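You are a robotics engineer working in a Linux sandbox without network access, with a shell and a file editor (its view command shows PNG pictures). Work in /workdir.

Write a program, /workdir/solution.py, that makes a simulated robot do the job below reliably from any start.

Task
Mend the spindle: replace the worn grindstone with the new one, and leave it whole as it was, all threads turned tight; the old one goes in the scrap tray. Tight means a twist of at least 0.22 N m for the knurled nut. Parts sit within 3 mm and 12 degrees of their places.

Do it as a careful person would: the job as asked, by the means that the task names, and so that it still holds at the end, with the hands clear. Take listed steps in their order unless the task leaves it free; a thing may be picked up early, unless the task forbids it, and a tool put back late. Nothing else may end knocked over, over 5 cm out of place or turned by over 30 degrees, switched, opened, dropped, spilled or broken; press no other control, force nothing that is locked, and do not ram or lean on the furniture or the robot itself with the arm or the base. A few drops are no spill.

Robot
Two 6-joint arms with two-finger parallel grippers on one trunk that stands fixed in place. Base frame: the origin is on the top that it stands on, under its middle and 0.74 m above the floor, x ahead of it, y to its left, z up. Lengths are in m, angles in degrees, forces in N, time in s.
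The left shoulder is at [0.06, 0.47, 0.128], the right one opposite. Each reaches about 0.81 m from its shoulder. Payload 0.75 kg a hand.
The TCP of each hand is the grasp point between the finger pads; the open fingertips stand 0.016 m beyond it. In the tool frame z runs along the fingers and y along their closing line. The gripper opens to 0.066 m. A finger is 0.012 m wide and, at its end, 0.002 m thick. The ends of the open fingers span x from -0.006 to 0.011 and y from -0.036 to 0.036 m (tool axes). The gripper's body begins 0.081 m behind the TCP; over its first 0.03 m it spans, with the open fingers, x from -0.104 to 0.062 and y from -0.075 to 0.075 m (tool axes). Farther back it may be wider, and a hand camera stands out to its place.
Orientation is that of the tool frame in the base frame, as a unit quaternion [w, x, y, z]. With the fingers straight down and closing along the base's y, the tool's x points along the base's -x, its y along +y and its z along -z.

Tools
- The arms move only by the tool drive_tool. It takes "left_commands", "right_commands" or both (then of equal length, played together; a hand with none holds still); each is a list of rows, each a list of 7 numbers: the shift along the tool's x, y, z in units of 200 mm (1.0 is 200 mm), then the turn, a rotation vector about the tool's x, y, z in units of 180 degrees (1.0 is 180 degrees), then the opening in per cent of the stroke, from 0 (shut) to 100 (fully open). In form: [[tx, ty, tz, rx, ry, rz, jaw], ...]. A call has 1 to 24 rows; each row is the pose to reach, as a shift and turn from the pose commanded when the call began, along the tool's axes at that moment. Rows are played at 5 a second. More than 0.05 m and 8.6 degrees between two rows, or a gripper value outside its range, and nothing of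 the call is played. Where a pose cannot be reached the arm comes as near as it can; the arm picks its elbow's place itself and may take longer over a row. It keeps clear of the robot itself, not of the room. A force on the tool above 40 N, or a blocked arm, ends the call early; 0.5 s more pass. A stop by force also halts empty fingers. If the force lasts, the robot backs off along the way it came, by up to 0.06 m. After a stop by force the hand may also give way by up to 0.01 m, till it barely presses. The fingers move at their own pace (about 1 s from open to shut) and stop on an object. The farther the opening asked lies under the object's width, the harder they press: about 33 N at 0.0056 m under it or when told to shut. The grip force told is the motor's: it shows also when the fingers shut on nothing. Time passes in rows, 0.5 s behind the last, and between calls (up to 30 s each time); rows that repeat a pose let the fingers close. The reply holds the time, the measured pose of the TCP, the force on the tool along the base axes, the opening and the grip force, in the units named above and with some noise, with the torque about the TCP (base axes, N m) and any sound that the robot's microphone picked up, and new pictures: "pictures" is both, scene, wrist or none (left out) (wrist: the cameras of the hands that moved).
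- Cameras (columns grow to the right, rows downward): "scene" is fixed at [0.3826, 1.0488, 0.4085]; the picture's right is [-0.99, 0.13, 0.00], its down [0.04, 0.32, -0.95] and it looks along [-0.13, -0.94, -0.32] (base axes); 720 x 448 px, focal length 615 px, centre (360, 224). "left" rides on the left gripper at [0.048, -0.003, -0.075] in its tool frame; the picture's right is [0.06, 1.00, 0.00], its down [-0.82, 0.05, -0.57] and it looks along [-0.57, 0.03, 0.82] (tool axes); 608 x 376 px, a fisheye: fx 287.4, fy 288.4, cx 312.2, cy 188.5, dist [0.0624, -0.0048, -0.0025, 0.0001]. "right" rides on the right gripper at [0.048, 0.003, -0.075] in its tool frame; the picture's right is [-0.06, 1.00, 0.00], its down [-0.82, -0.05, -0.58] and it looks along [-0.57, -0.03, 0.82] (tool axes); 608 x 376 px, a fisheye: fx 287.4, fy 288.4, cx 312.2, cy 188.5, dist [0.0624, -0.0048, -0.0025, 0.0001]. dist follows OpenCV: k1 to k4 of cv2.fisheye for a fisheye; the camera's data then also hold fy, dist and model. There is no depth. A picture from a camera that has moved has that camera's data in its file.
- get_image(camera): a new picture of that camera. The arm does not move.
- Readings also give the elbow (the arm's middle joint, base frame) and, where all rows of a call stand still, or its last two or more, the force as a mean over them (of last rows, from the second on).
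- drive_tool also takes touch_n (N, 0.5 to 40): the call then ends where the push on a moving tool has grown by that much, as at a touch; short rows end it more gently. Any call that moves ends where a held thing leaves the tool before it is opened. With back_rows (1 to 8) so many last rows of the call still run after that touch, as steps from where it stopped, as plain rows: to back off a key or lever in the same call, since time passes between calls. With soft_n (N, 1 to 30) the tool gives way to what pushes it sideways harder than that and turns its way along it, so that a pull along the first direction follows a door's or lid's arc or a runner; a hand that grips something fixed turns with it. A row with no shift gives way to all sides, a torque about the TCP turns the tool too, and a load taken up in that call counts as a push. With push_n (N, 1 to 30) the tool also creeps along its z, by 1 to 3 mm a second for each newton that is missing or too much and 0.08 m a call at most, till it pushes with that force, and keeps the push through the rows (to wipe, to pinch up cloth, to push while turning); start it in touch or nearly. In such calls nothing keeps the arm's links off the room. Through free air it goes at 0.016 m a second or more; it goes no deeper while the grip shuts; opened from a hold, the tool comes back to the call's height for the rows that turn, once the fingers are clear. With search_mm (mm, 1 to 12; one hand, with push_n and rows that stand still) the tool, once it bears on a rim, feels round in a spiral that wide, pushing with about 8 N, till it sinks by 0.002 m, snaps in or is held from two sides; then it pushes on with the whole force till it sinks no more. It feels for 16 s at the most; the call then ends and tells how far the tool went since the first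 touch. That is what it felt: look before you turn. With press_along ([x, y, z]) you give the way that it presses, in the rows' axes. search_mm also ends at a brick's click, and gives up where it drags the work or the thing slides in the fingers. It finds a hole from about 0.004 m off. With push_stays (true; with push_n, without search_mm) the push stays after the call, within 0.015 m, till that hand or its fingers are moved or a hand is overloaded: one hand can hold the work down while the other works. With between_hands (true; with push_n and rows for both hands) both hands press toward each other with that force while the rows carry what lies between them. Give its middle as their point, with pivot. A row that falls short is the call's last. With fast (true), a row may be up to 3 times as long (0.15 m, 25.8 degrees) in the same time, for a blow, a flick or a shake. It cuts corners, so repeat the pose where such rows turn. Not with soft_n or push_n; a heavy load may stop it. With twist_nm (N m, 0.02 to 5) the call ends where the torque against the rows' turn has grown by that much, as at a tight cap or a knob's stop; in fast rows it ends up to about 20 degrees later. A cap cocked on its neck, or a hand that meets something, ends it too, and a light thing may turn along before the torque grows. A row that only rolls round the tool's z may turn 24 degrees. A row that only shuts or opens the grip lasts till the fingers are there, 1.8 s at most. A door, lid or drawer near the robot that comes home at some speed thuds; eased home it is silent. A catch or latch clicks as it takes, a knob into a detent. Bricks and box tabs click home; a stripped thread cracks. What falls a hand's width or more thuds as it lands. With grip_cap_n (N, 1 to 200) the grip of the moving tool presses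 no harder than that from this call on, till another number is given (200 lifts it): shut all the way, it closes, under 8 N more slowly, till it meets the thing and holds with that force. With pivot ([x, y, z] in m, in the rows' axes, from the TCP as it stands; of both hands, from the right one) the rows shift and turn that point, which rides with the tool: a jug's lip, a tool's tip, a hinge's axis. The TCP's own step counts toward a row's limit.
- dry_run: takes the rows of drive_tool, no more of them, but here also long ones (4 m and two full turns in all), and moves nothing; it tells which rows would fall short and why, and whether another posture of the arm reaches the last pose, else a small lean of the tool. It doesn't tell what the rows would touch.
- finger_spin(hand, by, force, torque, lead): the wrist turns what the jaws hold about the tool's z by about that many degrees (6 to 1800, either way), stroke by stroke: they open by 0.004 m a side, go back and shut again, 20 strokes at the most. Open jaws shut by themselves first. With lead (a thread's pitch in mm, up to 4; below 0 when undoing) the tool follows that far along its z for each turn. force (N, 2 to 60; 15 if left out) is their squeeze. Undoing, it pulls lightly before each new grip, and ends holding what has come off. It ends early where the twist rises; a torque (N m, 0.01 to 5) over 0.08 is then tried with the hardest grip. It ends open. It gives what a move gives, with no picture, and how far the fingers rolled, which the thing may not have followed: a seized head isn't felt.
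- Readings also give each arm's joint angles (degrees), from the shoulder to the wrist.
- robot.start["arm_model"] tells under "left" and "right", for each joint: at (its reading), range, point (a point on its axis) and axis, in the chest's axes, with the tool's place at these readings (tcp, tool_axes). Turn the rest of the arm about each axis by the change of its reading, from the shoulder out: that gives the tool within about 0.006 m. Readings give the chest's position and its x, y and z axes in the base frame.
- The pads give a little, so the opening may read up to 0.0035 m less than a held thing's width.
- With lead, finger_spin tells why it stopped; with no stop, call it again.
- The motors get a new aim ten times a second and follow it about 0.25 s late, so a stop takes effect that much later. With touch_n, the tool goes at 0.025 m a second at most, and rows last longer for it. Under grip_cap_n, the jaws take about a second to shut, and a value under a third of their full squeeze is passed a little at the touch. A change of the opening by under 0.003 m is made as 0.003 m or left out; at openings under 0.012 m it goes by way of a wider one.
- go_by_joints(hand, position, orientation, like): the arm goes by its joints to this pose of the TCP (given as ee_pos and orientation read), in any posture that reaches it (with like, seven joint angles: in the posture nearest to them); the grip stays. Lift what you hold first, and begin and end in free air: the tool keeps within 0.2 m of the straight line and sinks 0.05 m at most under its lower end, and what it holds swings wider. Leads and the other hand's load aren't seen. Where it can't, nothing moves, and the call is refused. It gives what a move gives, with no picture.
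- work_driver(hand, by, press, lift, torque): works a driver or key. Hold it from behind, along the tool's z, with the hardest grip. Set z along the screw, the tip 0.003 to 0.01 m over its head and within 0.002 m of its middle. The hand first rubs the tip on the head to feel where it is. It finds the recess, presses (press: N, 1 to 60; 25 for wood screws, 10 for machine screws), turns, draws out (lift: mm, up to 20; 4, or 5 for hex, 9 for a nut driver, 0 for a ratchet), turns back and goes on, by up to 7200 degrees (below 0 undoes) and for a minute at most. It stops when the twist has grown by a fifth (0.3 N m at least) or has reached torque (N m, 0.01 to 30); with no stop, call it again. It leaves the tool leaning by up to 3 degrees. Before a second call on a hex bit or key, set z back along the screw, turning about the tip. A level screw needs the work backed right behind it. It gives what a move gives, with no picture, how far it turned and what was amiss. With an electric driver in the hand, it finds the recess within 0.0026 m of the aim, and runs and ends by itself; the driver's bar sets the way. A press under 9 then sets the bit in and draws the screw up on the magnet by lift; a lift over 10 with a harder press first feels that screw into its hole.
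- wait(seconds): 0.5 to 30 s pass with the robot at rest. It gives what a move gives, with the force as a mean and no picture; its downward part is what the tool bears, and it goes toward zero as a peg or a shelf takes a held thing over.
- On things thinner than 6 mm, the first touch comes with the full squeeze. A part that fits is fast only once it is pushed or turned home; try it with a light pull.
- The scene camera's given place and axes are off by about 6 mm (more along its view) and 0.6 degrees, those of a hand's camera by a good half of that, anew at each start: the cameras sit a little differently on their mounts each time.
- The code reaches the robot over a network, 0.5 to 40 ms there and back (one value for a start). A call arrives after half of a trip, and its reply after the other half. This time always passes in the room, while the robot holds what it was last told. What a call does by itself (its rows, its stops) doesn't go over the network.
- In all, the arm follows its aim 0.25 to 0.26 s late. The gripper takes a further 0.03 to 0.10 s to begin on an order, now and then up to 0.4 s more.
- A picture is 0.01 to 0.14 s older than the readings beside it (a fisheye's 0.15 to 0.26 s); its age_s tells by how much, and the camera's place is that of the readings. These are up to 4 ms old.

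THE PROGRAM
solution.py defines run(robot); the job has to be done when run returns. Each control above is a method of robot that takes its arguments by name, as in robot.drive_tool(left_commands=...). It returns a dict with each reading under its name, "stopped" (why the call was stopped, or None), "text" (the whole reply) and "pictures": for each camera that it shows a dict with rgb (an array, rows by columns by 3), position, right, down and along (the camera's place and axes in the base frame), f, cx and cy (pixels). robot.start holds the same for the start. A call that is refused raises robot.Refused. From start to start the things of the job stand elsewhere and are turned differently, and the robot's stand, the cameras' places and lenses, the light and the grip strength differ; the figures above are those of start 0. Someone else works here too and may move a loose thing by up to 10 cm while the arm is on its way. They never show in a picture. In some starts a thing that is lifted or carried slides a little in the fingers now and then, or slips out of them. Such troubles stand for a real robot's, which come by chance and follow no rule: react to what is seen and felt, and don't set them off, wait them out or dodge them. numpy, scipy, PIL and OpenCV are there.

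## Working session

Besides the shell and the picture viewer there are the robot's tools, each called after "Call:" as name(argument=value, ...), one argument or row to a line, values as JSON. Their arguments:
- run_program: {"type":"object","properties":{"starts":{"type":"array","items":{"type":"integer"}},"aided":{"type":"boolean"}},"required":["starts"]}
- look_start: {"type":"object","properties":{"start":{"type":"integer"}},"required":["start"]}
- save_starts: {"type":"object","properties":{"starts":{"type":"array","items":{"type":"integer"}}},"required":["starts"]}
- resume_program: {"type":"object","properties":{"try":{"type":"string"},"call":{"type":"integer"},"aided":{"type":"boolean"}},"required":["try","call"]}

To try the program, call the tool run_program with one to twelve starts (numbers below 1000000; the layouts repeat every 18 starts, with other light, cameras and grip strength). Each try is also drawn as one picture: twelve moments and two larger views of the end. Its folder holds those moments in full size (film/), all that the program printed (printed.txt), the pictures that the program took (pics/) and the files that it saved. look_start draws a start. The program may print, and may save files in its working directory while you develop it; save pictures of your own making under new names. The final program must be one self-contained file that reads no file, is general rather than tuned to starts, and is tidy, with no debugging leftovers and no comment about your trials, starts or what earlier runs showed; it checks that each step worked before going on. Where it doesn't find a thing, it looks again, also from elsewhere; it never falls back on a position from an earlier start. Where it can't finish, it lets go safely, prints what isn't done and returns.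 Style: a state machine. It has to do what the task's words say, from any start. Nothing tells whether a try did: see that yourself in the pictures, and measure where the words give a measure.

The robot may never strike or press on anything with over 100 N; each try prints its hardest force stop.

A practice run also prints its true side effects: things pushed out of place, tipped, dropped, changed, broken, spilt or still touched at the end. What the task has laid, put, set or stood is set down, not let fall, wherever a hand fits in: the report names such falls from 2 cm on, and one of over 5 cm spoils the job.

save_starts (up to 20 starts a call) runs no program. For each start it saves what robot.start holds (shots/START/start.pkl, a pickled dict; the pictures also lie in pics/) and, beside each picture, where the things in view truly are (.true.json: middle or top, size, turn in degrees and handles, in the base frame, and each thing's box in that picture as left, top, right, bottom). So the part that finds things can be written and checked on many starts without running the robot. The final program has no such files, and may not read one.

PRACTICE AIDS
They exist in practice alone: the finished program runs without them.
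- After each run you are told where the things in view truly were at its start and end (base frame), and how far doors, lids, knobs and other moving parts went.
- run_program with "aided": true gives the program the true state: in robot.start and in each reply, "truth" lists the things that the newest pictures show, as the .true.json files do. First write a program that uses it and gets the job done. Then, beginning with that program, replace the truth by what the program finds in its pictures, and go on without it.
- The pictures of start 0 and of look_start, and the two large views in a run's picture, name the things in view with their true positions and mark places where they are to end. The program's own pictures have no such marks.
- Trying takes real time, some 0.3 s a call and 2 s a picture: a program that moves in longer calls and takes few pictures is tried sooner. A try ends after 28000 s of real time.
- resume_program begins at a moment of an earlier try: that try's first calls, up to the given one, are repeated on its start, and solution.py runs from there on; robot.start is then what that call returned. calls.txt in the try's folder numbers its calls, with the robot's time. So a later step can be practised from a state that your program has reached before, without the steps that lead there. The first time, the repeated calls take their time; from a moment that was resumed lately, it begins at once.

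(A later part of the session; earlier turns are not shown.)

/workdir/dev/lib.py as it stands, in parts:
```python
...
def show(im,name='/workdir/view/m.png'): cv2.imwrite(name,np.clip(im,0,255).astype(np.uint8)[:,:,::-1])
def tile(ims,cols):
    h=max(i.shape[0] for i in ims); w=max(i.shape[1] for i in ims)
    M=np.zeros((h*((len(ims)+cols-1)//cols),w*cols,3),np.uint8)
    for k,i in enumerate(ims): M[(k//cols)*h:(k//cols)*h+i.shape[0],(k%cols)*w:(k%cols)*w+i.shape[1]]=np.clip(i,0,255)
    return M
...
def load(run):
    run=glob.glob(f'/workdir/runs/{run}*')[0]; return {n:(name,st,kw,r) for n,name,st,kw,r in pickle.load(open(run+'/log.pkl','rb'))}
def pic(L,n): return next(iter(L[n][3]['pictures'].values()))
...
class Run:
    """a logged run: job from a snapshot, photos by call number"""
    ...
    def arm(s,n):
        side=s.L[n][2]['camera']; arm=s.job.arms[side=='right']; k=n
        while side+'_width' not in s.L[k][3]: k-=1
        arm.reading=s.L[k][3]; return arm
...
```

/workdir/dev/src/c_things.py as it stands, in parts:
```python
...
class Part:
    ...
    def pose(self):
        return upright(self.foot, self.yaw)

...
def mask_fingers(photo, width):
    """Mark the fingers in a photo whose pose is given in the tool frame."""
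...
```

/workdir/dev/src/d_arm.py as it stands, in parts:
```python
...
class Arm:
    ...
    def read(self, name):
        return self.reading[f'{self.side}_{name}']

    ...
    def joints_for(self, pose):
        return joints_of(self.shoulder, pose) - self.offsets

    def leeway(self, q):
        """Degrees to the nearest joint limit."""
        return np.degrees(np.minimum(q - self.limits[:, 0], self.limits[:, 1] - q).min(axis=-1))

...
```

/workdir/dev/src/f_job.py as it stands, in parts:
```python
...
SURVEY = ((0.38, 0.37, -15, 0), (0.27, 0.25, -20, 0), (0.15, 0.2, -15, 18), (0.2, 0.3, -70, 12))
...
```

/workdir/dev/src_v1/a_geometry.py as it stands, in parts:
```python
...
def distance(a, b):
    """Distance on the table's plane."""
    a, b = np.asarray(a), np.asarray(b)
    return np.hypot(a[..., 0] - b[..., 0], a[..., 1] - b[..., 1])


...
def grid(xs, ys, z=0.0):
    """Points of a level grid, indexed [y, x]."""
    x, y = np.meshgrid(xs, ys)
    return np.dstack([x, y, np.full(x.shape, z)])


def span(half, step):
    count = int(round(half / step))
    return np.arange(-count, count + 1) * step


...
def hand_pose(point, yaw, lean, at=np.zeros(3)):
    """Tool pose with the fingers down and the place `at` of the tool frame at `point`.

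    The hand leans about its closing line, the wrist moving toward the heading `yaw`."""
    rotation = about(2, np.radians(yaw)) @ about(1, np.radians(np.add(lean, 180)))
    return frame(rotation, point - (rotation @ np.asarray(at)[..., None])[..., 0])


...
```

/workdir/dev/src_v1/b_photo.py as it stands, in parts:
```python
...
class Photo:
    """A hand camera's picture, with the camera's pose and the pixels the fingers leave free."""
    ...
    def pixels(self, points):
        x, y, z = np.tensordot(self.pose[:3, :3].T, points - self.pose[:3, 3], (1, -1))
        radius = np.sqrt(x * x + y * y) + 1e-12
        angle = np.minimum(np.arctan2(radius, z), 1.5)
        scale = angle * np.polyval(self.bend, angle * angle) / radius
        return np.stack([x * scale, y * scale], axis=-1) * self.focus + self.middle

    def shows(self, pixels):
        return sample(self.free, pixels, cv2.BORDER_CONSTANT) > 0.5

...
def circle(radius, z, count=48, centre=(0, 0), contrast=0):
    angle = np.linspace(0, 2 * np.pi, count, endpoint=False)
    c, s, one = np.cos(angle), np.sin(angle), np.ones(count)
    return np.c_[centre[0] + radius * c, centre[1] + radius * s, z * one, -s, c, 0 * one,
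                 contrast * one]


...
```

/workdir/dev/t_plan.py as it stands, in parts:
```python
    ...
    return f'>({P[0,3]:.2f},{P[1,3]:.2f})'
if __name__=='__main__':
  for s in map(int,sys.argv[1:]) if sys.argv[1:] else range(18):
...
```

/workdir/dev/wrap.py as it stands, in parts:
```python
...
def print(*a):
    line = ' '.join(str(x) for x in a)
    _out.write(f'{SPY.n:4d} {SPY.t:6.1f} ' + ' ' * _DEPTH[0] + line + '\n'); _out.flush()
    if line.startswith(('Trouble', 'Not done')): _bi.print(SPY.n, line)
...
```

```bash
cd /workdir; sed -n 341,700p dev/src/f_job.py; cat dev/wrap.py; cat dev/lib.py
```

```text
        return looks, self.room.cost(arm, looks, part.width) + 20 * (sights[:, 2] - 0.07)

    def find_shaft(self, arm, pose):
        """Look past the load, with the hand turned as in `pose`.  Returns the shaft's top."""
        room, part = self.room, arm.load
        top = raised(room.spindle, SHAFT_TOP)
        poses, costs = self.shaft_looks(arm, pose)
        for pose in poses[np.argsort(costs)[:np.isfinite(costs).sum()]]:
            self.go(arm, pose)
            photo = self.check_hold(arm, part)
            outline = spindle_outline(photo, room.spindle, room.stack())
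            outline[:, 2] -= SHAFT_TOP
            fit = align(photo, outline, top, spread([0.3, 0.3, 1], 0.003), search=14)
            if fit.quality() > 0.4:
                return fit.pose[:3, 3]
        raise Setback('the shaft does not show')

    def check_hold(self, arm, part):
        """Measure how a part sits between the fingers.  Returns the photo, the part masked."""
        photo, tool = arm.photo(), arm.pose()
        pose, quality = fit_part(photo, part, tool @ arm.hold, spread(0.1, 0.003), search=14)
        tipped, better = fit_part(photo, part, pose, spread([6, 6, 0.1], 0.003), search=8)
        if better > quality + 0.1 and angle_between(tipped, pose) > 3:
            pose, quality = tipped, better
        if quality < 0.3 or not arm.grips(part):
            raise Setback(f'the {part.name} does not sit well in the hand')
        arm.hold = inverse(tool) @ pose
        mask_part(photo, part, pose)
        return photo

    def check_tray(self):
        """See that the worn stone lies in the tray."""
        room, worn = self.room, self.worn
        photo = self.look_at(None, worn.foot)
        if not self.spot(photo, worn, worn.foot, 0.12):
            self.seek(worn)
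            photo = self.look_at(None, worn.foot)
        mask_part(photo, worn, worn.pose)
        self.place_tray([photo], room.tray[:2, 3], 0.15)
        inside = abs(inverse(room.tray) @ worn.pose)[:2, 3] < TRAY_HALF - worn.radius + 0.008
        worn.place = 'tray' if inside.all() else 'table'
        if worn.place != 'tray':
            raise Setback('the worn stone does not lie in the tray')

    # ----------------------------------------------------------------------------- planning

    def grip_costs(self, arm, part, foot):
        """The cost of each grip on a part at a place, indexed [lean, yaw]."""
        return self.room.handling_cost(arm, part, part.grip(foot, YAWS, np.c_[LEANS]), foot)

    def fitting_costs(self, arm, part, poses):
        """The cost of tool poses for fitting a part.  Guard and nut go on as they came off."""
        costs = self.room.handling_cost(arm, part, poses, self.room.seat(part))
        if part.stance is None:
            return costs + (0 if arm is self.worker else 1 if arm in self.gauged else np.inf)
        possible = np.isfinite(costs) & (arm is self.worker)
        return np.where(possible, (angle_between(poses, part.stance) / 4.5) ** 2, np.inf)

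    def onward_costs(self, arm, part, goal):
        """For each grip on a part as it stands, the cost of reaching its goal with that grip."""
        costs = np.zeros((len(LEANS), len(YAWS)))
        if goal == 'tray':
            costs = self.grip_costs(arm, part, self.room.tray[:3, 3] + TRAY_FLOOR * UP)
        elif goal == 'spindle':
            turn = heading(part.home[:3, 0]) - part.yaw if part is self.guard else 0
            poses = part.grip(self.room.seat(part), YAWS + turn, np.c_[LEANS])
            costs = self.fitting_costs(arm, part, poses)
        return costs if part is self.guard else np.tile(costs.min(axis=1)[:, None], len(YAWS))

    def choose_stroke(self):
        """Decide at which lean, and between which yaws, the hand is to turn the nut."""
        costs, steps = self.grip_costs(self.worker, self.nut, self.nut.foot), np.arange(5, 29)
        strokes = [np.mean([np.roll(costs, -k, axis=1) for k in range(n + 1)], axis=0) + 20 / n
                   for n in steps]
        length, lean, yaw = cheapest(np.array(strokes))
        self.stroke, self.nut_lean = (YAWS[yaw], YAWS[yaw] + 10 * steps[length]), LEANS[lean]

    def choose_grip(self, part, goal):
        """The arm, yaw and lean with which to take a part."""
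        arms, costs = [self.worker] if part.place == 'spindle' else self.arms, []
        for arm in arms:
            onward = self.onward_costs(arm, part, goal)
            onward[onward > 2 * RELAY] = 2 * RELAY * (1 + 2 * part.relays)
            costs.append(onward + self.grip_costs(arm, part, part.foot))
        arm, lean, yaw = cheapest(np.array(costs))
        return arms[arm], YAWS[yaw], LEANS[lean]

    def choose_spot(self, arm, goal):
        """The pose in which to park the load, so that it can be taken on to its goal."""
        room, part = self.room, arm.load
        spots = room.spots[room.gaps(room.spots) > part.radius + 0.025]
        spots = spots[distance(spots, part.foot) > 0.04 * (part.foot[2] < 0.01)]
        costs = 4 * distance(spots, room.spindle[:3, 3])
        for other in self.parts:
            if other is not part and other.place != 'lost':
                wanted = 0.19 if self.guard in (part, other) else 0.12
                costs += 15 * np.maximum(wanted - distance(spots, other.foot), 0)
        costs += 15 * np.maximum(0.1 + 0.7 * part.height - distance(spots, room.tray[:3, 3]), 0)
        onward = {each: self.onward_costs(each, part, goal).min(axis=1) for each in self.arms}
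        onward = {each: later for each, later in onward.items() if np.isfinite(later).any()}
        best, unavoidable = (np.inf, None), min(map(min, onward.values()), default=np.inf) + 1
        for k in np.argsort(costs):
            if costs[k] + unavoidable >= best[0]:
                break
            poses = upright(spots[k], part.yaw + YAWS)
            here = costs[k] + room.handling_cost(arm, part, poses @ inverse(arm.hold), spots[k])
            if here.min() < best[0]:
                here += min((self.grip_costs(each, part, spots[k]).min(axis=1) + later).min()
                            for each, later in onward.items())
                best = min(best, (here.min(), poses[np.argmin(here)]), key=lambda found: found[0])
        if best[1] is None:
            raise Setback(f'there is no place to set the {part.name} down')
        return best[1]

    # ----------------------------------------------------------------------------- handling

    def take_off(self, part):
        """Lift a part off the spindle and park it."""
        if part.place == 'lost':
            self.seek(part)
        if part.place != 'table':
            self.park(self.take(part, 'table'), 'spindle')

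    def put_on(self, part):
        """Fit a part to the spindle, and see that it has stayed there."""
        if part.place == 'lost':
            self.seek(part)
        if part.place != 'spindle' or part is self.guard:
            arm = self.bring(part, 'spindle')
            self.let_go(arm, 'spindle')
            if self.track(arm.photo(), part):
                return
        self.seek(part)
        if part.place != 'spindle':
            raise Setback(f'the {part.name} has not stayed on the spindle')

    def take(self, part, goal):
        """Get a part into a hand, wherever it is.  Returns the arm that has it."""
        for _ in range(6):
            if part.place == 'hand':
                return next(arm for arm in self.arms if arm.load is part)
            if part.place == 'lost':
                self.seek(part)
            if part is self.guard and part.home is not None:
                self.face_guard()
            arm, yaw, lean = self.choose_grip(part, goal)
            if self.take_hold(arm, part, yaw, lean):
                if part is self.guard and part.home is None:
                    part.home, part.stance = arm.pose() @ arm.hold, arm.pose()
                rise = CLEAR_HEIGHT - part.foot[2] if part.place == 'spindle' else 0.03
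                arm.load, part.place = part, 'hand'
                arm.move(rise, pace=0.012)
        raise Setback(f'the {part.name} keeps getting away')

    def take_hold(self, arm, part, yaw, lean):
        """Close the fingers on a part.  Returns False if it turns out to stand elsewhere."""
        clear, start = part.bite + 0.006, part.foot
        self.go(arm, raised(part.grip(start, yaw, lean), clear + 0.04))
        for reach in (0.12, 0.03, 0.03, 0.03):
            before, photo = part.foot, arm.photo()
            if not (self.track(photo, part) if part.place == 'spindle'
                    else self.spot(photo, part, before, reach)):
                part.place = 'lost'
            if part.place == 'lost' or distance(part.foot, start) > 0.025:
                return False
            grip = part.grip(part.foot, yaw, lean)
            if reach < 0.1 and distance(part.foot, before) < 0.0015:
                break
            arm.opening = part.opening
            arm.settle(raised(grip, clear))
        if not any(not arm.lower(grip, push) or arm.height() - grip[2, 3] < 0.0025
                   for push in (5, 7)):
            raise Setback(f'the fingers do not get round the {part.name}')
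        arm.set_fingers(0)
        if not arm.grips(part):
            raise Setback(f'the fingers have not closed on the {part.name}')
        if part is not self.guard:
            part.yaw = yaw
        arm.hold = inverse(arm.pose()) @ part.pose
        self.check_hold(arm, part)
        return True

    def bring(self, part, goal):
        """Carry a part till it bears on its goal.  Returns the arm, which still holds it."""
        for _ in range(3):
            arm = self.take(part, goal)
            if self.fit_on(arm) if goal == 'spindle' else self.lay_in_tray(arm):
                return arm
            self.park(arm, goal)
            part.relays += 1
        raise Setback(f'no hand gets the {part.name} to the {goal}')

    def fit_on(self, arm):
        """Lower the load onto the spindle.  Returns False if it needs another grip for that."""
        part = arm.load
        homes = part.home[None] if part is self.guard else upright(self.room.seat(part), YAWS)
        costs = self.fitting_costs(arm, part, homes @ inverse(arm.hold))
        if part is not self.guard:
            costs += self.shaft_looks(arm, homes @ inverse(arm.hold))[1].min(axis=-1) / 2
        if costs.min() > 2 * RELAY:
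            return False
        home = homes[cheapest(costs)].copy()
        if part is not self.guard:
            shaft = self.find_shaft(arm, home @ inverse(arm.hold))
            home[:3, 3] = shaft - (SHAFT_TOP - part.seat) * UP
        for shift in np.r_[np.zeros((1, 3)), circle(0.0018, 0, 5)[:, :3]]:
            self.go(arm, raised(home, CLEAR_HEIGHT - part.seat) @ inverse(arm.hold))
            self.check_hold(arm, part)
            if self.slide_on(arm, upright(shift) @ home @ inverse(arm.hold)):
                return True
            arm.move(CLEAR_HEIGHT - (arm.pose() @ arm.hold)[2, 3], pace=0.012)
        return False

    def slide_on(self, arm, seated):
        """Take the load down the shaft to the tool pose `seated`.  Returns if it got there."""
        part = arm.load
        arm.settle(raised(seated, SHAFT_TOP - part.seat + (0.008 if part is self.guard else 0.005)))
        end = raised(seated, THREAD_LENGTH if part is self.nut else 0)
        arrived = any(arm.lower(raised(end, -0.012), push) and abs(arm.height() - end[2, 3]) < 0.004
                      for push in (5, 9))
        if arrived and part is self.guard:
            return arm.press(seated, SNAP_FORCE) or not arm.comes_up(10)
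        return arrived

    def lay_in_tray(self, arm):
        """Lower the load into the tray.  Returns False if it needs another grip for that."""
        room = self.room
        for look in (False, True):
            if look:
                self.place_tray([self.look_at(arm, room.tray[:3, 3])], room.tray[:2, 3], 0.15)
            foot = room.tray[:3, 3] + TRAY_FLOOR * UP
            poses = upright(foot, YAWS)
            costs = room.handling_cost(arm, arm.load, poses @ inverse(arm.hold), foot)
            if costs.min() > 2 * RELAY:
                return False
        pose = poses[cheapest(costs)]
        if not shows_tray(self.hover(arm, pose), room.tray):
            raise Setback('the tray is not under the hand')
        self.set_down(arm, pose)
        return True

    def park(self, arm, goal):
        pose = self.choose_spot(arm, goal)
        self.hover(arm, pose)
        self.set_down(arm, pose)
        self.let_go(arm, 'table')

    def hover(self, arm, pose):
        """Bring the load just over a pose.  Returns a photo from there."""
        self.go(arm, raised(pose, 0.028) @ inverse(arm.hold))
        return self.check_hold(arm, arm.load)

    def set_down(self, arm, pose):
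        """Lower the load till it stands."""
        standing = pose @ inverse(arm.hold)
        if not any(arm.lower(raised(standing, -0.018), push)
                   and arm.height() - standing[2, 3] < 0.011 for push in (5, 7)):
            arm.load.foot = pose[:3, 3]
            raise Setback(f'the {arm.load.name} does not come to stand')

    def let_go(self, arm, place):
        part, pose = arm.load, arm.pose() @ arm.hold
        arm.set_fingers(part.opening)
        arm.load, part.place, part.foot, part.yaw = None, place, pose[:3, 3], heading(pose[:3, 0])
        arm.move(part.bite + 0.025, pace=0.012)

    # ------------------------------------------------------------------------------ the nut

    def most_strokes(self):
        return int(1.6 * 360 * THREAD_LENGTH / PITCH / (self.stroke[1] - self.stroke[0]))

    def nut_pace(self):
        return max(ROW_TURN, 18 - abs(self.nut_lean))

    def hand_yaw(self):
        middle = np.mean(self.stroke)
        return middle + wrapped(heading(-self.worker.pose()[:3, 0]) - middle)

    def nut_rise(self):
        return self.nut.foot[2] - self.nut.home[2, 3]

    def grip_nut(self, yaw):
        """Bring the open fingers round the nut at a yaw, centre them and close them."""
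        arm, nut = self.worker, self.nut
        if np.linalg.norm((arm.pose() - nut.grip(nut.foot, self.hand_yaw(), self.nut_lean))[:3, 3]) > 0.008:
            found = self.take_hold(arm, nut, yaw, self.nut_lean)
        else:
            arm.set_fingers(nut.opening)
            arm.move(0, yaw - self.hand_yaw(), nut.foot, turn=self.nut_pace(), rest=1)
            found = self.track(arm.photo(), nut)
            grip = nut.grip(nut.foot, yaw, self.nut_lean)
            for _ in range(3):
                if np.linalg.norm((arm.pose() - grip)[:3, 3]) > 0.0014:
                    arm.steer(grip)
            arm.set_fingers(0)
            arm.hold = inverse(arm.pose()) @ upright(nut.foot, yaw)
        if not found or not arm.grips(nut):
            nut.place = 'spindle'
            raise Setback('the fingers have not closed on the nut')

    def roll_nut(self, degrees, **options):
        """Turn the gripped nut along its thread.  Returns whether the twist ended the turn."""
        arm, start = self.worker, self.hand_yaw()
        options.setdefault('turn', self.nut_pace())
        stopped = arm.move(PITCH * degrees / 360, degrees, self.nut.foot, **options)
        self.nut.foot = self.nut.foot + PITCH * (self.hand_yaw() - start) / 360 * UP
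        return stopped

    def turn_nut(self, start, end, **options):
        self.grip_nut(start)
        return self.roll_nut(end - start, **options)

    def unscrew(self):
        """Turn the nut till it comes off, and lift it."""
        arm, nut = self.worker, self.nut
        if nut.home is None:
            self.grip_nut(self.stroke[0])
            nut.home = arm.pose() @ arm.hold
            nut.stance = nut.grip(nut.foot, self.stroke[1], self.nut_lean)
        for _ in range(self.most_strokes()):
            self.turn_nut(*self.stroke)
            if self.nut_rise() > 0.7 * THREAD_LENGTH and arm.comes_up(12):
                arm.load, nut.place = nut, 'hand'
                arm.move(0.02, pace=0.01)
                return
        raise Setback('the nut does not come off')


def run(robot):
    Job(robot).run()


# ---- dev wrapper
import pickle as _pk, sys as _sys, traceback as _tb, builtins as _bi, time as _time
np.set_printoptions(precision=4, suppress=True, linewidth=170)
RESUME = None
_out = open('out.txt', 'w'); _LOG = []; _DEPTH = [0]; _NP = [0]
def print(*a):
    line = ' '.join(str(x) for x in a)
    _out.write(f'{SPY.n:4d} {SPY.t:6.1f} ' + ' ' * _DEPTH[0] + line + '\n'); _out.flush()
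    if line.startswith(('Trouble', 'Not done')): _bi.print(SPY.n, line)
class _Spy:
    def __init__(s, robot):
        s._r = robot; s.start = robot.start; s.Refused = robot.Refused; s.n = 0; s.t = 0; s.truth = {}; s.seen = {}; s.pic = 0
        s.note(robot.start)
    def note(s, r):
        s.t = r.get('t', s.t)
        if r.get('pictures'): s.pic = s.n
        for t in r.get('truth', []):
            if 'centre' in t: s.truth[t['name']] = t; s.seen[t['name']] = s.pic
    def __getattr__(s, name):
        def call(**kw):
            t0 = _time.time(); r = getattr(s._r, name)(**kw); s.n += 1; s.note(r); r['real'] = _time.time() - t0
            f = _sys._getframe(1); st = []
            while f is not None:
                if f.f_code.co_name != 'traced': st.append(f.f_code.co_name)
                f = f.f_back
            _LOG.append((s.n, name, st[:8], kw, dict(r)))
            if r.get('stopped') or r.get('heard'): print('** stopped:', r.get('stopped'), 'heard:', r.get('heard'))
            return r
        return call
_NAMES = {'worn stone': 'worn grindstone', 'new stone': 'new grindstone', 'flange': 'clamp flange', 'nut': 'knurled nut', 'guard': 'wheel guard'}
def _mm(v): return '(' + ','.join(f'{1000 * x:.1f}' for x in v) + ')'
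def _err(part, foot):
    t = SPY.truth.get(_NAMES[part.name])
    if not t: return ''
    c = np.array(t['centre']); c[2] = t['foot_top_z'][0]
    return f" err{_mm(foot - c)} tilt {t.get('tilt')} yaw {t.get('yaw')}" + ('' if SPY.seen[_NAMES[part.name]] == SPY.pic else ' stale')
def _desc(p): return f"{_mm(p[:3, 3])} y{heading(-p[:3, 0]):.0f}/l{np.degrees(np.arcsin(p[2, 0])):.0f}"
def _short(a):
    if isinstance(a, Part): return a.name
    if isinstance(a, Arm): return a.side
    if isinstance(a, np.ndarray) and a.shape == (4, 4): return _desc(a) if a[2, 2] < 0 else f'{_mm(a[:3, 3])}@{heading(a[:3, 0]):.0f}'
    if isinstance(a, np.ndarray) and a.shape == (3,): return _mm(a)
    if isinstance(a, (float, np.floating)): return f'{a:.4g}'
    if isinstance(a, tuple): return '(' + ', '.join(_short(x) for x in a) + ')'
    if isinstance(a, (str, int, bool, np.bool_, np.integer, State)) or a is None: return str(a)
    return '.'
def _trace(owner, name, after=None, enter=True):
    if (name not in globals()) if owner is None else not hasattr(owner, name): return
    fn = globals()[name] if owner is None else getattr(owner, name)
    def traced(*a, **k):
        shown = ' '.join(_short(x) for x in a if not isinstance(x, Job))
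        if enter: print(name, shown)
        if _DEPTH[0] == 0 and owner is Job: _snap(a[0], name)
        _DEPTH[0] += 1
        try: r = fn(*a, **k)
        finally: _DEPTH[0] -= 1
        if after or not enter or r is not None: print(('= ' if enter else name + ' ' + shown + ' = ') + _short(r), after(r, *a, **k) if after else '')
        return r
    if owner is None: globals()[name] = traced
    else: setattr(owner, name, traced)
class _Pk(_pk.Pickler):
    def persistent_id(s, o):
        if o is SPY: return 'robot'
        if isinstance(o, Photo): return 'none'
        if isinstance(o, dict) and 'rgb' in o: return 'none'
        if isinstance(o, type) and o.__name__ in globals() and globals()[o.__name__] is o: return 'g:' + o.__name__
class _Un(_pk.Unpickler):
    def persistent_load(s, i): return SPY if i == 'robot' else None if i == 'none' else globals()[i[2:]]
def _snap(job, name):
    with open(f'snap_{SPY.n}_{name}.pkl', 'wb') as f: _Pk(f).dump(job)
def _install():
    for s in State:
        _trace(Job, s.name.lower())
    for n in 'recover leave look_at seek face_guard take bring fit_on slide_on lay_in_tray park set_down check_tray unscrew'.split(): _trace(Job, n)
    _trace(Job, 'take_hold', lambda r, j, arm, part, *a: f"w {arm.read('width')} hold {_mm(arm.hold[:3, 3])}")
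    _trace(Job, 'spot', lambda r, j, ph, part, *a, **k: _mm(part.foot) + _err(part, part.foot), False)
    _trace(Job, 'track', lambda r, j, ph, part, *a, **k: _mm(part.foot) + _err(part, part.foot), False)
    _trace(Job, 'check_hold', lambda r, j, arm, part, *a, **k: 'hold ' + _mm(arm.hold[:3, 3]) + f" w {arm.read('width')}" + _err(part, (arm.pose() @ arm.hold)[:3, 3]), False)
    _trace(Job, 'let_go', None, False)
    _trace(Job, 'choose_grip', None, False); _trace(Job, 'choose_spot', None, False)
    _trace(Job, 'find_shaft', lambda r, j, *a: 'off ' + _mm(r - j.room.spindle[:3, 3] - SHAFT_TOP * UP))
    _trace(Arm, 'press', lambda r, arm, pose, *a: 'miss ' + _mm((arm.pose() - pose)[:3, 3]) + f' F {[c[4]["left_wrist_force" if arm.side == "left" else "right_wrist_force"][2] for c in _LOG[-8:] if "t" in c[4]]}', False)
    _trace(Arm, 'comes_up', lambda r, arm, *a: f'F {[c[4][arm.side + "_wrist_force"][2] for c in _LOG[-5:] if "t" in c[4]]}', False)
    _trace(None, 'shows_tray', None, False)
    _trace(Job, 'choose_stroke', lambda r, j: f'{j.worker.side} gauged {[a.side for a in j.gauged]} stroke {j.stroke} lean {j.nut_lean} ' + f' spindle {_short(j.room.spindle)}' + _err(j.guard, j.guard.foot) + f' tray {_short(j.room.tray)} leaflet {_short(j.room.leaflet)} spots {len(j.room.spots)} offs {np.round(np.degrees(j.arms[0].offsets), 2)} offs_r {np.round(np.degrees(j.arms[1].offsets), 2)}', False)
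    _trace(Job, 'turn_nut', lambda r, j, *a, **k: f'foot {_mm(j.nut.foot)} T {j.worker.twist():.2f} F {j.worker.read("wrist_force")} w {j.worker.read("width")}' + _err(j.nut, j.nut.foot), False)
    _trace(Arm, 'settle', lambda r, arm, pose: 'miss ' + _mm((arm.pose() - pose)[:3, 3]) + f' {angle_between(arm.pose(), pose):.1f}deg', False)
    _trace(Arm, 'lower', lambda r, arm, pose, *a, **k: 'miss ' + _mm((arm.pose() - pose)[:3, 3]) + f' F {arm.read("wrist_force")}', False)
    _trace(Room, 'travel', lambda r, room, arm, pose, *a, **k: 'miss ' + _mm((arm.pose() - pose)[:3, 3]), False)
    _trace(Calibration, 'learn', None, False)
    _trace(None, 'fit_part', None, False)
_run = run
def run(robot):
    global SPY
    SPY = _Spy(robot); _pk.dump(dict(robot.start), open('start.pkl', 'wb')); _install(); t0 = _time.time()
    try:
        if RESUME:
            job = _Un(open(RESUME, 'rb')).load(); _, n, name = RESUME.split('/')[-1][:-4].split('_', 2); SPY.n = int(n)
            job.setbacks = dict.fromkeys(State, 0); job.state = State[name.upper()]; job.run()
        else: _run(SPY)
    except BaseException:
        print(_tb.format_exc()); _bi.print(_tb.format_exc()[-600:])
    finally:
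        _pk.dump(_LOG, open('log.pkl', 'wb'))
        _bi.print('calls', SPY.n, 't', SPY.t, 'real', round(_time.time() - t0), 'from', _time.strftime('%H:%M:%S', _time.gmtime(t0)), 'cpu', round(_time.process_time()))
"""dev helper: load the modules in dev/src into one namespace"""
import glob,sys,pickle,json,os
sys.path.insert(0,'/workdir/dev')
for _f in sorted(glob.glob('/workdir/dev/src/*.py')): exec(compile(open(_f).read(),_f,'exec'))
np.set_printoptions(precision=4, suppress=True, linewidth=170)
def show(im,name='/workdir/view/m.png'): cv2.imwrite(name,np.clip(im,0,255).astype(np.uint8)[:,:,::-1])
def tile(ims,cols):
    h=max(i.shape[0] for i in ims); w=max(i.shape[1] for i in ims)
    M=np.zeros((h*((len(ims)+cols-1)//cols),w*cols,3),np.uint8)
    for k,i in enumerate(ims): M[(k//cols)*h:(k//cols)*h+i.shape[0],(k%cols)*w:(k%cols)*w+i.shape[1]]=np.clip(i,0,255)
    return M
def read_pose(r,side):
    q=r[side+'_orientation']; return frame(Rotation.from_quat([q[1],q[2],q[3],q[0]]).as_matrix(),np.array(r[side+'_ee_pos']))
def survey_runs():
    return dict(sorted({int(r.split('start')[1]):r for r in glob.glob('/workdir/runs/009_start*')+glob.glob('/workdir/runs/010_start*')}.items()))
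def logpics(run):
    out={}; last=None
    for tag,p,R,r in pickle.load(open(run+'/log.pkl','rb')):
        if 't' in r: last=r
        for c,d in r.get('pictures',{}).items(): out[tag if c!='scene' else tag+'_scene']=(d,last,r)
    return out
def overlay(photo,outline,pose,match=None,s=3,pad=12):
    im=cv2.resize(np.clip(photo.rgb,0,255).astype(np.uint8),None,fx=s,fy=s,interpolation=cv2.INTER_CUBIC)
    uv=photo.pixels(apply(pose,outline[:,:3]))
    for k,u in enumerate(uv): cv2.circle(im,(int(round((u[0]+.5)*s-.5)),int(round((u[1]+.5)*s-.5))),1,(0,255,0) if match is None or match[k]>.3 else (255,0,255),-1)
    a=np.clip(uv.min(0)-pad,0,[600,370]).astype(int)*s; b=np.clip(uv.max(0)+pad,8,[608,376]).astype(int)*s
    return im[a[1]:b[1],a[0]:b[0]]
class Fake:
    def __init__(s,start): s.start=start
def load(run):
    run=glob.glob(f'/workdir/runs/{run}*')[0]; return {n:(name,st,kw,r) for n,name,st,kw,r in pickle.load(open(run+'/log.pkl','rb'))}
def pic(L,n): return next(iter(L[n][3]['pictures'].values()))
def steps(L,a,b,side='left'):
    for n in range(a,b+1):
        name,st,kw,r=L[n]
        if name!='drive_tool': print(n,name); continue
        rows=np.array(kw.get(side+'_commands',[[0]*7]))
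        print(n,st[2] if len(st)>2 else '',len(rows),'cmd',np.round(rows[-1,:3]*200,1),'pos',np.round(np.array(r[side+'_ee_pos'])*1e3,1),'F',r[side+'_wrist_force'],'T',r[side+'_ft_torque'],'w',r[side+'_width'],r['stopped'] or '')
_NAMES = {'worn stone': 'worn grindstone', 'new stone': 'new grindstone', 'flange': 'clamp flange', 'nut': 'knurled nut', 'guard': 'wheel guard'}
class Run:
    """a logged run: job from a snapshot, photos by call number"""
    def __init__(s,run,snap='guard_off'):
        s.dir=glob.glob(f'/workdir/runs/{run}*')[0]; s.L=load(run); s.job=s.snap(snap); s.name=run
        s.lines=[l for l in open(s.dir+'/out.txt') if l[:4].strip().isdigit()]
    def snap(s,name):
        class U(pickle.Unpickler):
            def persistent_load(u,i): return None if i in('robot','none') else globals()[i[2:]]
        fs=sorted(glob.glob(f'{s.dir}/snap_*{name}.pkl'),key=lambda f:int(f.split('snap_')[1].split('_')[0]))
        return U(open(fs[0],'rb')).load()
    def arm(s,n):
        side=s.L[n][2]['camera']; arm=s.job.arms[side=='right']; k=n
        while side+'_width' not in s.L[k][3]: k-=1
        arm.reading=s.L[k][3]; return arm
    def P(s,n): return s.arm(n).photo_of(pic(s.L,n))
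    def truth(s,n,name):
        for k in (n+1,n):
            for t in s.L.get(k,[0,0,0,{}])[3].get('truth',[]):
                if t['name']==_NAMES.get(name,name) and 'centre' in t: return t
    def calls(s,word):
        return [(int(l.split()[0]),l) for l in s.lines if l.split()[2:3]==[word]]
def vec(text,k=0):
    import re
    return np.array(eval(re.findall(r'\(-?[\d.]+,-?[\d.]+,-?[\d.]+\)',text)[k]))/1e3
```

```bash
cd /workdir; grep -v fit_part runs/027_start22/out.txt | sed -n 1,60p
```

```text
   0    0.0 survey 
   2    2.6  travel . left (380.0,370.0,320.0) y-15/l-0 = None miss (0.8,-1.7,0.3)
   4    4.6  travel . left (270.0,250.0,320.0) y-20/l-0 = None miss (-0.9,0.6,-2.3)
   6    6.4  travel . left (150.0,200.0,320.0) y-15/l18 = None miss (-0.5,2.0,0.3)
   8    8.8  travel . left (200.0,300.0,320.0) y-70/l12 = None miss (2.0,-1.5,0.3)
  10   12.1  travel . left (300.0,420.0,325.0) y-0/l-0 = None miss (0.0,0.2,0.2)
  11   13.8  travel . right (380.0,-370.0,320.0) y15/l-0 = None miss (-3.5,-0.1,-2.1)
  13   15.8  travel . right (270.0,-250.0,320.0) y20/l-0 = None miss (3.2,2.9,-1.7)
  15   17.6  travel . right (150.0,-200.0,320.0) y15/l18 = None miss (-0.1,-2.3,2.3)
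  17   20.1  travel . right (200.0,-300.0,320.0) y70/l12 = None miss (0.0,1.9,0.5)
  18   20.1 Trouble while trying to find the spindle, the tray and the new stone: the guard was not seen
  18   20.1 recover 
  18   20.1 survey 
  19   32.7  travel . right (300.0,-420.0,325.0) y-0/l-0 = None miss (0.6,-1.2,-0.4)
  20   34.4  travel . left (400.0,380.3,320.0) y-9/l-0 = None miss (-0.8,-1.3,0.2)
  22   36.4  travel . left (290.0,260.3,320.0) y-14/l-0 = None miss (1.7,-1.5,0.3)
  24   38.2  travel . left (170.0,210.3,320.0) y-9/l18 = None miss (-1.8,0.7,0.3)
  26   40.6  travel . left (220.0,310.3,320.0) y-64/l12 = None miss (-0.7,1.9,-0.9)
  28   43.9  travel . left (300.0,420.0,325.0) y-0/l-0 = None miss (1.4,0.8,-1.3)
  29   45.6  travel . right (400.0,-380.3,320.0) y9/l-0 = None miss (0.7,1.2,0.4)
  31   47.6  travel . right (290.0,-260.3,320.0) y14/l-0 = None miss (-0.7,2.7,-3.7)
  33   49.4  travel . right (170.0,-210.3,320.0) y9/l18 = None miss (1.9,-3.6,2.7)
  35   51.8  travel . right (220.0,-310.3,320.0) y64/l12 = None miss (-1.0,2.0,-0.9)
  36   51.8 gauge 
  36   51.8  look_at right (137.1,126.0,62.0) 25 -110
  37   68.7   travel . right (164.4,-28.5,302.9) y100/l-20 = None miss (1.2,-1.6,-4.1)
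  38   68.7  = . 
  38   68.7  learn . right . (137.1,126.0,12.0) = True 
  38   68.7  learn . left . (145.2,101.7,12.0) = False 
  38   68.7  learn . left . (145.2,101.7,12.0) = False 
  38   68.7  learn . left . (145.2,101.7,12.0) = True 
  38   68.7  learn . left . (145.2,101.7,12.0) = False 
  38   68.7  learn . right . (145.2,101.7,12.0) = False 
  38   68.7  learn . right . (145.2,101.7,12.0) = False 
  38   68.7  learn . right . (145.2,101.7,12.0) = True 
  38   68.7  learn . right . (145.2,101.7,12.0) = False 
  38   68.7  look_at left (145.2,101.7,62.0) 30 110
  39   74.0   travel . right (300.0,-420.0,325.0) y-0/l-0 = None miss (-1.5,2.3,4.5)
  40   77.7   travel . left (145.2,197.6,288.8) y-90/l-10 = None miss (-2.8,1.8,3.7)
  41   77.7  = . 
  41   77.7  learn . left . (145.2,101.7,12.0) = True 
  41   77.7  look_at left (154.4,99.6,62.0) 12 110
  42   79.6   travel . left (154.4,164.6,342.0) y-90/l-0 = None miss (2.3,-2.9,-3.2)
  43   79.6  = . 
  43   79.6  learn . left . (154.4,99.6,12.0) = True 
  43   79.6  choose_stroke  = None left gauged ['right', 'left'] stroke (np.int64(-60), np.int64(90)) lean 10  spindle (153.9,99.1,0.0)@89 err(3.9,-0.9,0.0) tilt 0 yaw 90.0 tray (160.0,-207.8,0.0)@90 leaflet (-173.2,175.2,0.0)@85 spots 819 offs [ 0.28 -0.98  0.44 -1.73 -2.14 -6.2 ] offs_r [-0.17 -0.48  0.65 -2.13  0.36  0.72]
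  43   79.6 guard_off 
  43   79.6  take guard table
  43   79.6   choose_grip guard table = (left, -10, 10) 
  43   79.6   take_hold left guard -10 10
  44   93.4    travel . left (158.0,98.4,209.2) y-10/l10 = None miss (-1.4,0.2,-0.8)
  45   93.4    track . guard = True (156.5,99.6,13.3) err(6.5,-0.4,1.3) tilt 0 yaw 90.0
  51   98.6    settle left (160.6,98.8,170.5) y-10/l10 = None miss (0.4,0.1,0.4) 0.1deg
  52   98.6    track . guard = True (156.3,100.5,12.7) err(6.3,0.5,0.7) tilt 0 yaw 90.0
  57  102.6    lower left (160.4,99.7,150.9) y-10/l10 5 = False miss (-0.0,0.1,0.2) F [-0.2, -0.5, 2.2]
  59  103.9    check_hold left guard = . hold (-19.1,0.3,134.1) w 0.0248 err(6.0,0.0,2.7) tilt 0 yaw 90.0
  59  103.9   = True w 0.0248 hold (-19.1,0.3,134.1)
  60  106.9   ** stopped: None heard: pop
  60  106.9  = left 
  60  106.9  park left spindle
```

```bash
cd /workdir; cat > /tmp/a.py <<'E'
exec(open('/workdir/dev/lib.py').read())
R=Run('027')
ns=[n for n in R.L if R.L[n][0]=='get_image']
print(ns)
ims=[pic(R.L,n)['rgb'] for n in ns[:8]]+[pic(R.L,386)['rgb']]
show(tile(ims,3))
E
python3 /tmp/a.py
```

```text
[3, 5, 7, 9, 12, 14, 16, 18, 21, 23, 25, 27, 30, 32, 34, 36, 38, 41, 43, 45, 52, 59, 63, 73, 80, 87, 90, 98, 105, 111, 117, 125, 131, 139, 144, 152, 162, 171, 181, 189, 197, 207, 222, 226, 232, 236, 251, 261, 270, 274, 289, 299, 309, 313, 315, 328, 331, 333, 340, 349, 352, 354, 383, 386, 388, 390, 392, 394, 396, 398, 400, 402, 404, 406, 408, 410, 412, 414, 416, 418, 420, 422, 424, 426, 428, 430, 432, 434, 436, 438, 440, 442, 444, 446, 448, 450, 452, 454, 456, 458, 460, 462, 464, 466, 468, 470, 472, 474, 476, 478, 480, 482, 484, 486, 488, 490, 492, 494, 496, 498, 500, 502, 504, 506, 508, 510, 512, 514, 516, 518, 520, 522, 524, 526]
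```

View /workdir/view/m.png

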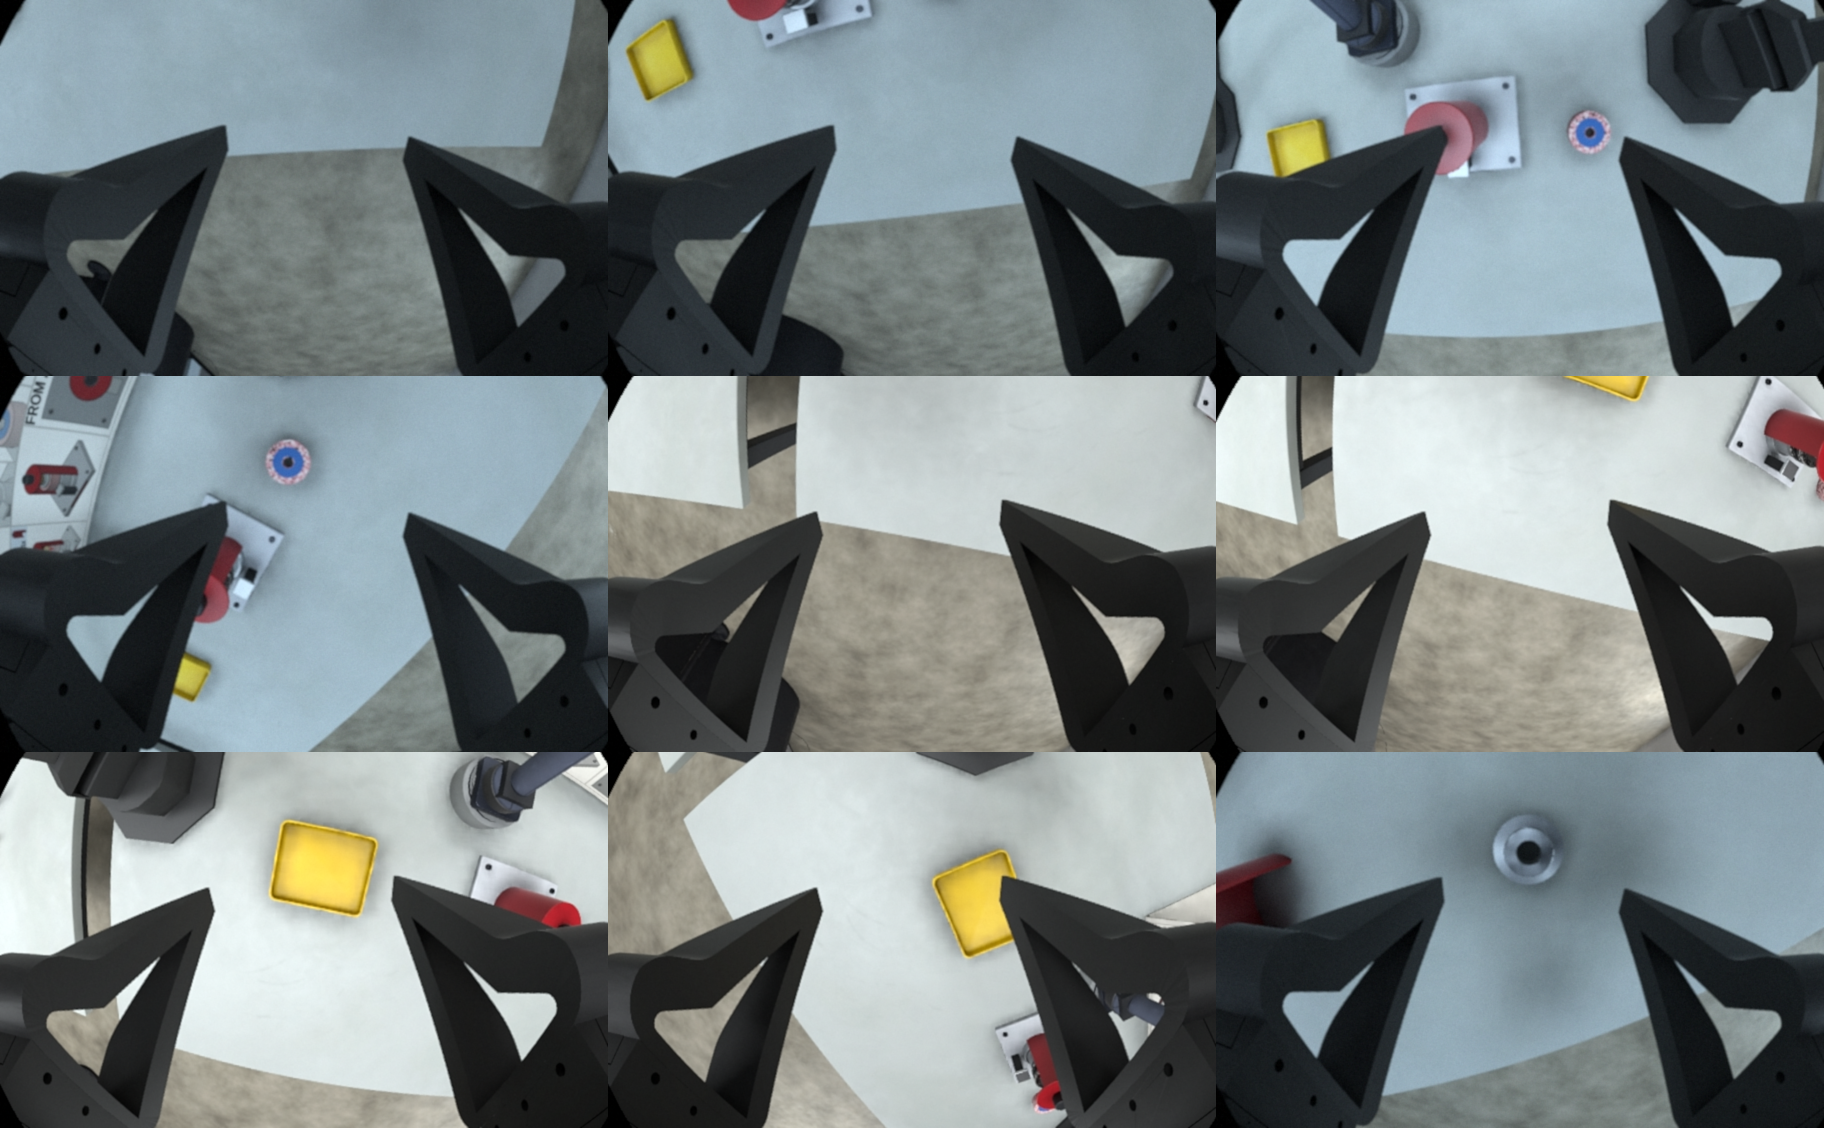

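```bash
cd /workdir; nproc; for d in runs/009* runs/010*; do echo $d $(stat -c %y $d/printed.txt | cut -c12-19) $(tail -1 $d/printed.txt | cut -c1-100); done; ls runs
```

```text
2
runs/009_start0 07:39:43 home t=34.3 p=[ 0.2978 -0.4489 0.3246] err=[-2.2 1.1 -0.4] rerr=[-0.2 0.3 -0. ] F=[-3.1, 0.
runs/009_start17 07:39:45 home t=35.5 p=[ 0.2964 -0.4483 0.3237] err=[-3.6 1.7 -1.3] rerr=[0.2 0.5 0.1] F=[-4.5, 0.1,
runs/009_start3 07:39:46 home t=37.8 p=[ 0.2966 -0.4497 0.3213] err=[-3.4 0.3 -3.7] rerr=[ 0.6 0.6 -0.1] F=[-3.5, -0
runs/010_start1 07:42:13
runs/010_start11 07:41:00
runs/010_start13 07:42:13
runs/010_start15 07:41:35
runs/010_start16 07:41:00
runs/010_start2 07:42:11
runs/010_start4 07:41:40
runs/010_start5 07:41:40
runs/010_start6 07:41:38
runs/010_start7 07:41:00
runs/010_start8 07:42:13
runs/010_start9 07:40:55
002_start0
003_start0
004_start0
005_start0
006_start0
007_start0
008_start3
008_start4
009_start0
009_start17
009_start3
010_start1
010_start11
010_start13
010_start15
010_start16
010_start2
010_start4
010_start5
010_start6
010_start7
010_start8
010_start9
011_start0
012_start0
013_start0
014_start0
015_start0
016_start0
017_start0
020_start0
021_start0
022_start1
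023_start11
024_start2
025_start2
026_start18
027_start22
```

```bash
cd /workdir; cat > /tmp/cov.py <<'E'
exec(open('/workdir/dev/lib.py').read())
R=Run('027')
p0=pic(R.L,3)
def view(arm,x,y,yaw,lean,z=0.32):
    ph=Photo(p0,arm.mount); mask_fingers(ph,0.066); pose=hand_pose([x,y*arm.sign,z],yaw*arm.sign,lean); ph.pose=pose@arm.mount; ph.lee=arm.leeway(arm.joints_for(pose)); return ph
def cover(views,z,r):
    pts=grid(np.arange(0.0,0.5,0.005),span(0.5,0.005),z); n=np.zeros(pts.shape[:2])
    for ph in views:
        ring=circle(r,0,8)[:,:3]
        ok=np.mean([ph.shows(ph.pixels(pts+o)) for o in ring],axis=0)>0.8
        ok&=ph.shows(ph.pixels(pts))
        ok&=distance(pts,ph.pose[:3,3])<1.2*(ph.pose[2,3]-z)
        n+=ok
    return n
def draw(S):
    views=[view(a,*s) for a in R.job.arms for s in S]
    print([round(v.lee) for v in views])
    ims=[]
    for z,r in ((0.147,0.025),(0.025,0.029)):
        n=cover(views,z,r); im=np.dstack([np.where(n==0,255,n*40),n*60,n*60]).clip(0,255)
        im=cv2.resize(im.astype(np.uint8),None,fx=4,fy=4,interpolation=cv2.INTER_NEAREST)
        for s in range(18):
            T=json.load(open(glob.glob(f'/workdir/shots/{s}/pics/*scene.true.json')[0]))
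            for t in (T['things'] if isinstance(T,dict) else T):
                if t['name']==('wheel guard' if z>0.1 else 'new grindstone') and 'centre' in t:
                    c=t['centre']; cv2.circle(im,(int(c[0]/0.005*4),int((c[1]+0.5)/0.005*4)),5,(255,255,0),-1)
        ims.append(im)
    return ims
if __name__=='__main__':
    show(tile(draw(SURVEY)+draw(((0.33, 0.33, -15, 0), (0.27, 0.2, -20, 0), (0.17, 0.12, -10, 25), (0.15, 0.24, -15, 18), (0.2, 0.3, -70, 12))),4))
E
python3 /tmp/cov.py
```

```text
[16, 17, 7, 6, 19, 20, 10, 9]
[17, 16, 2, 7, 6, 20, 19, 4, 9, 9]
```

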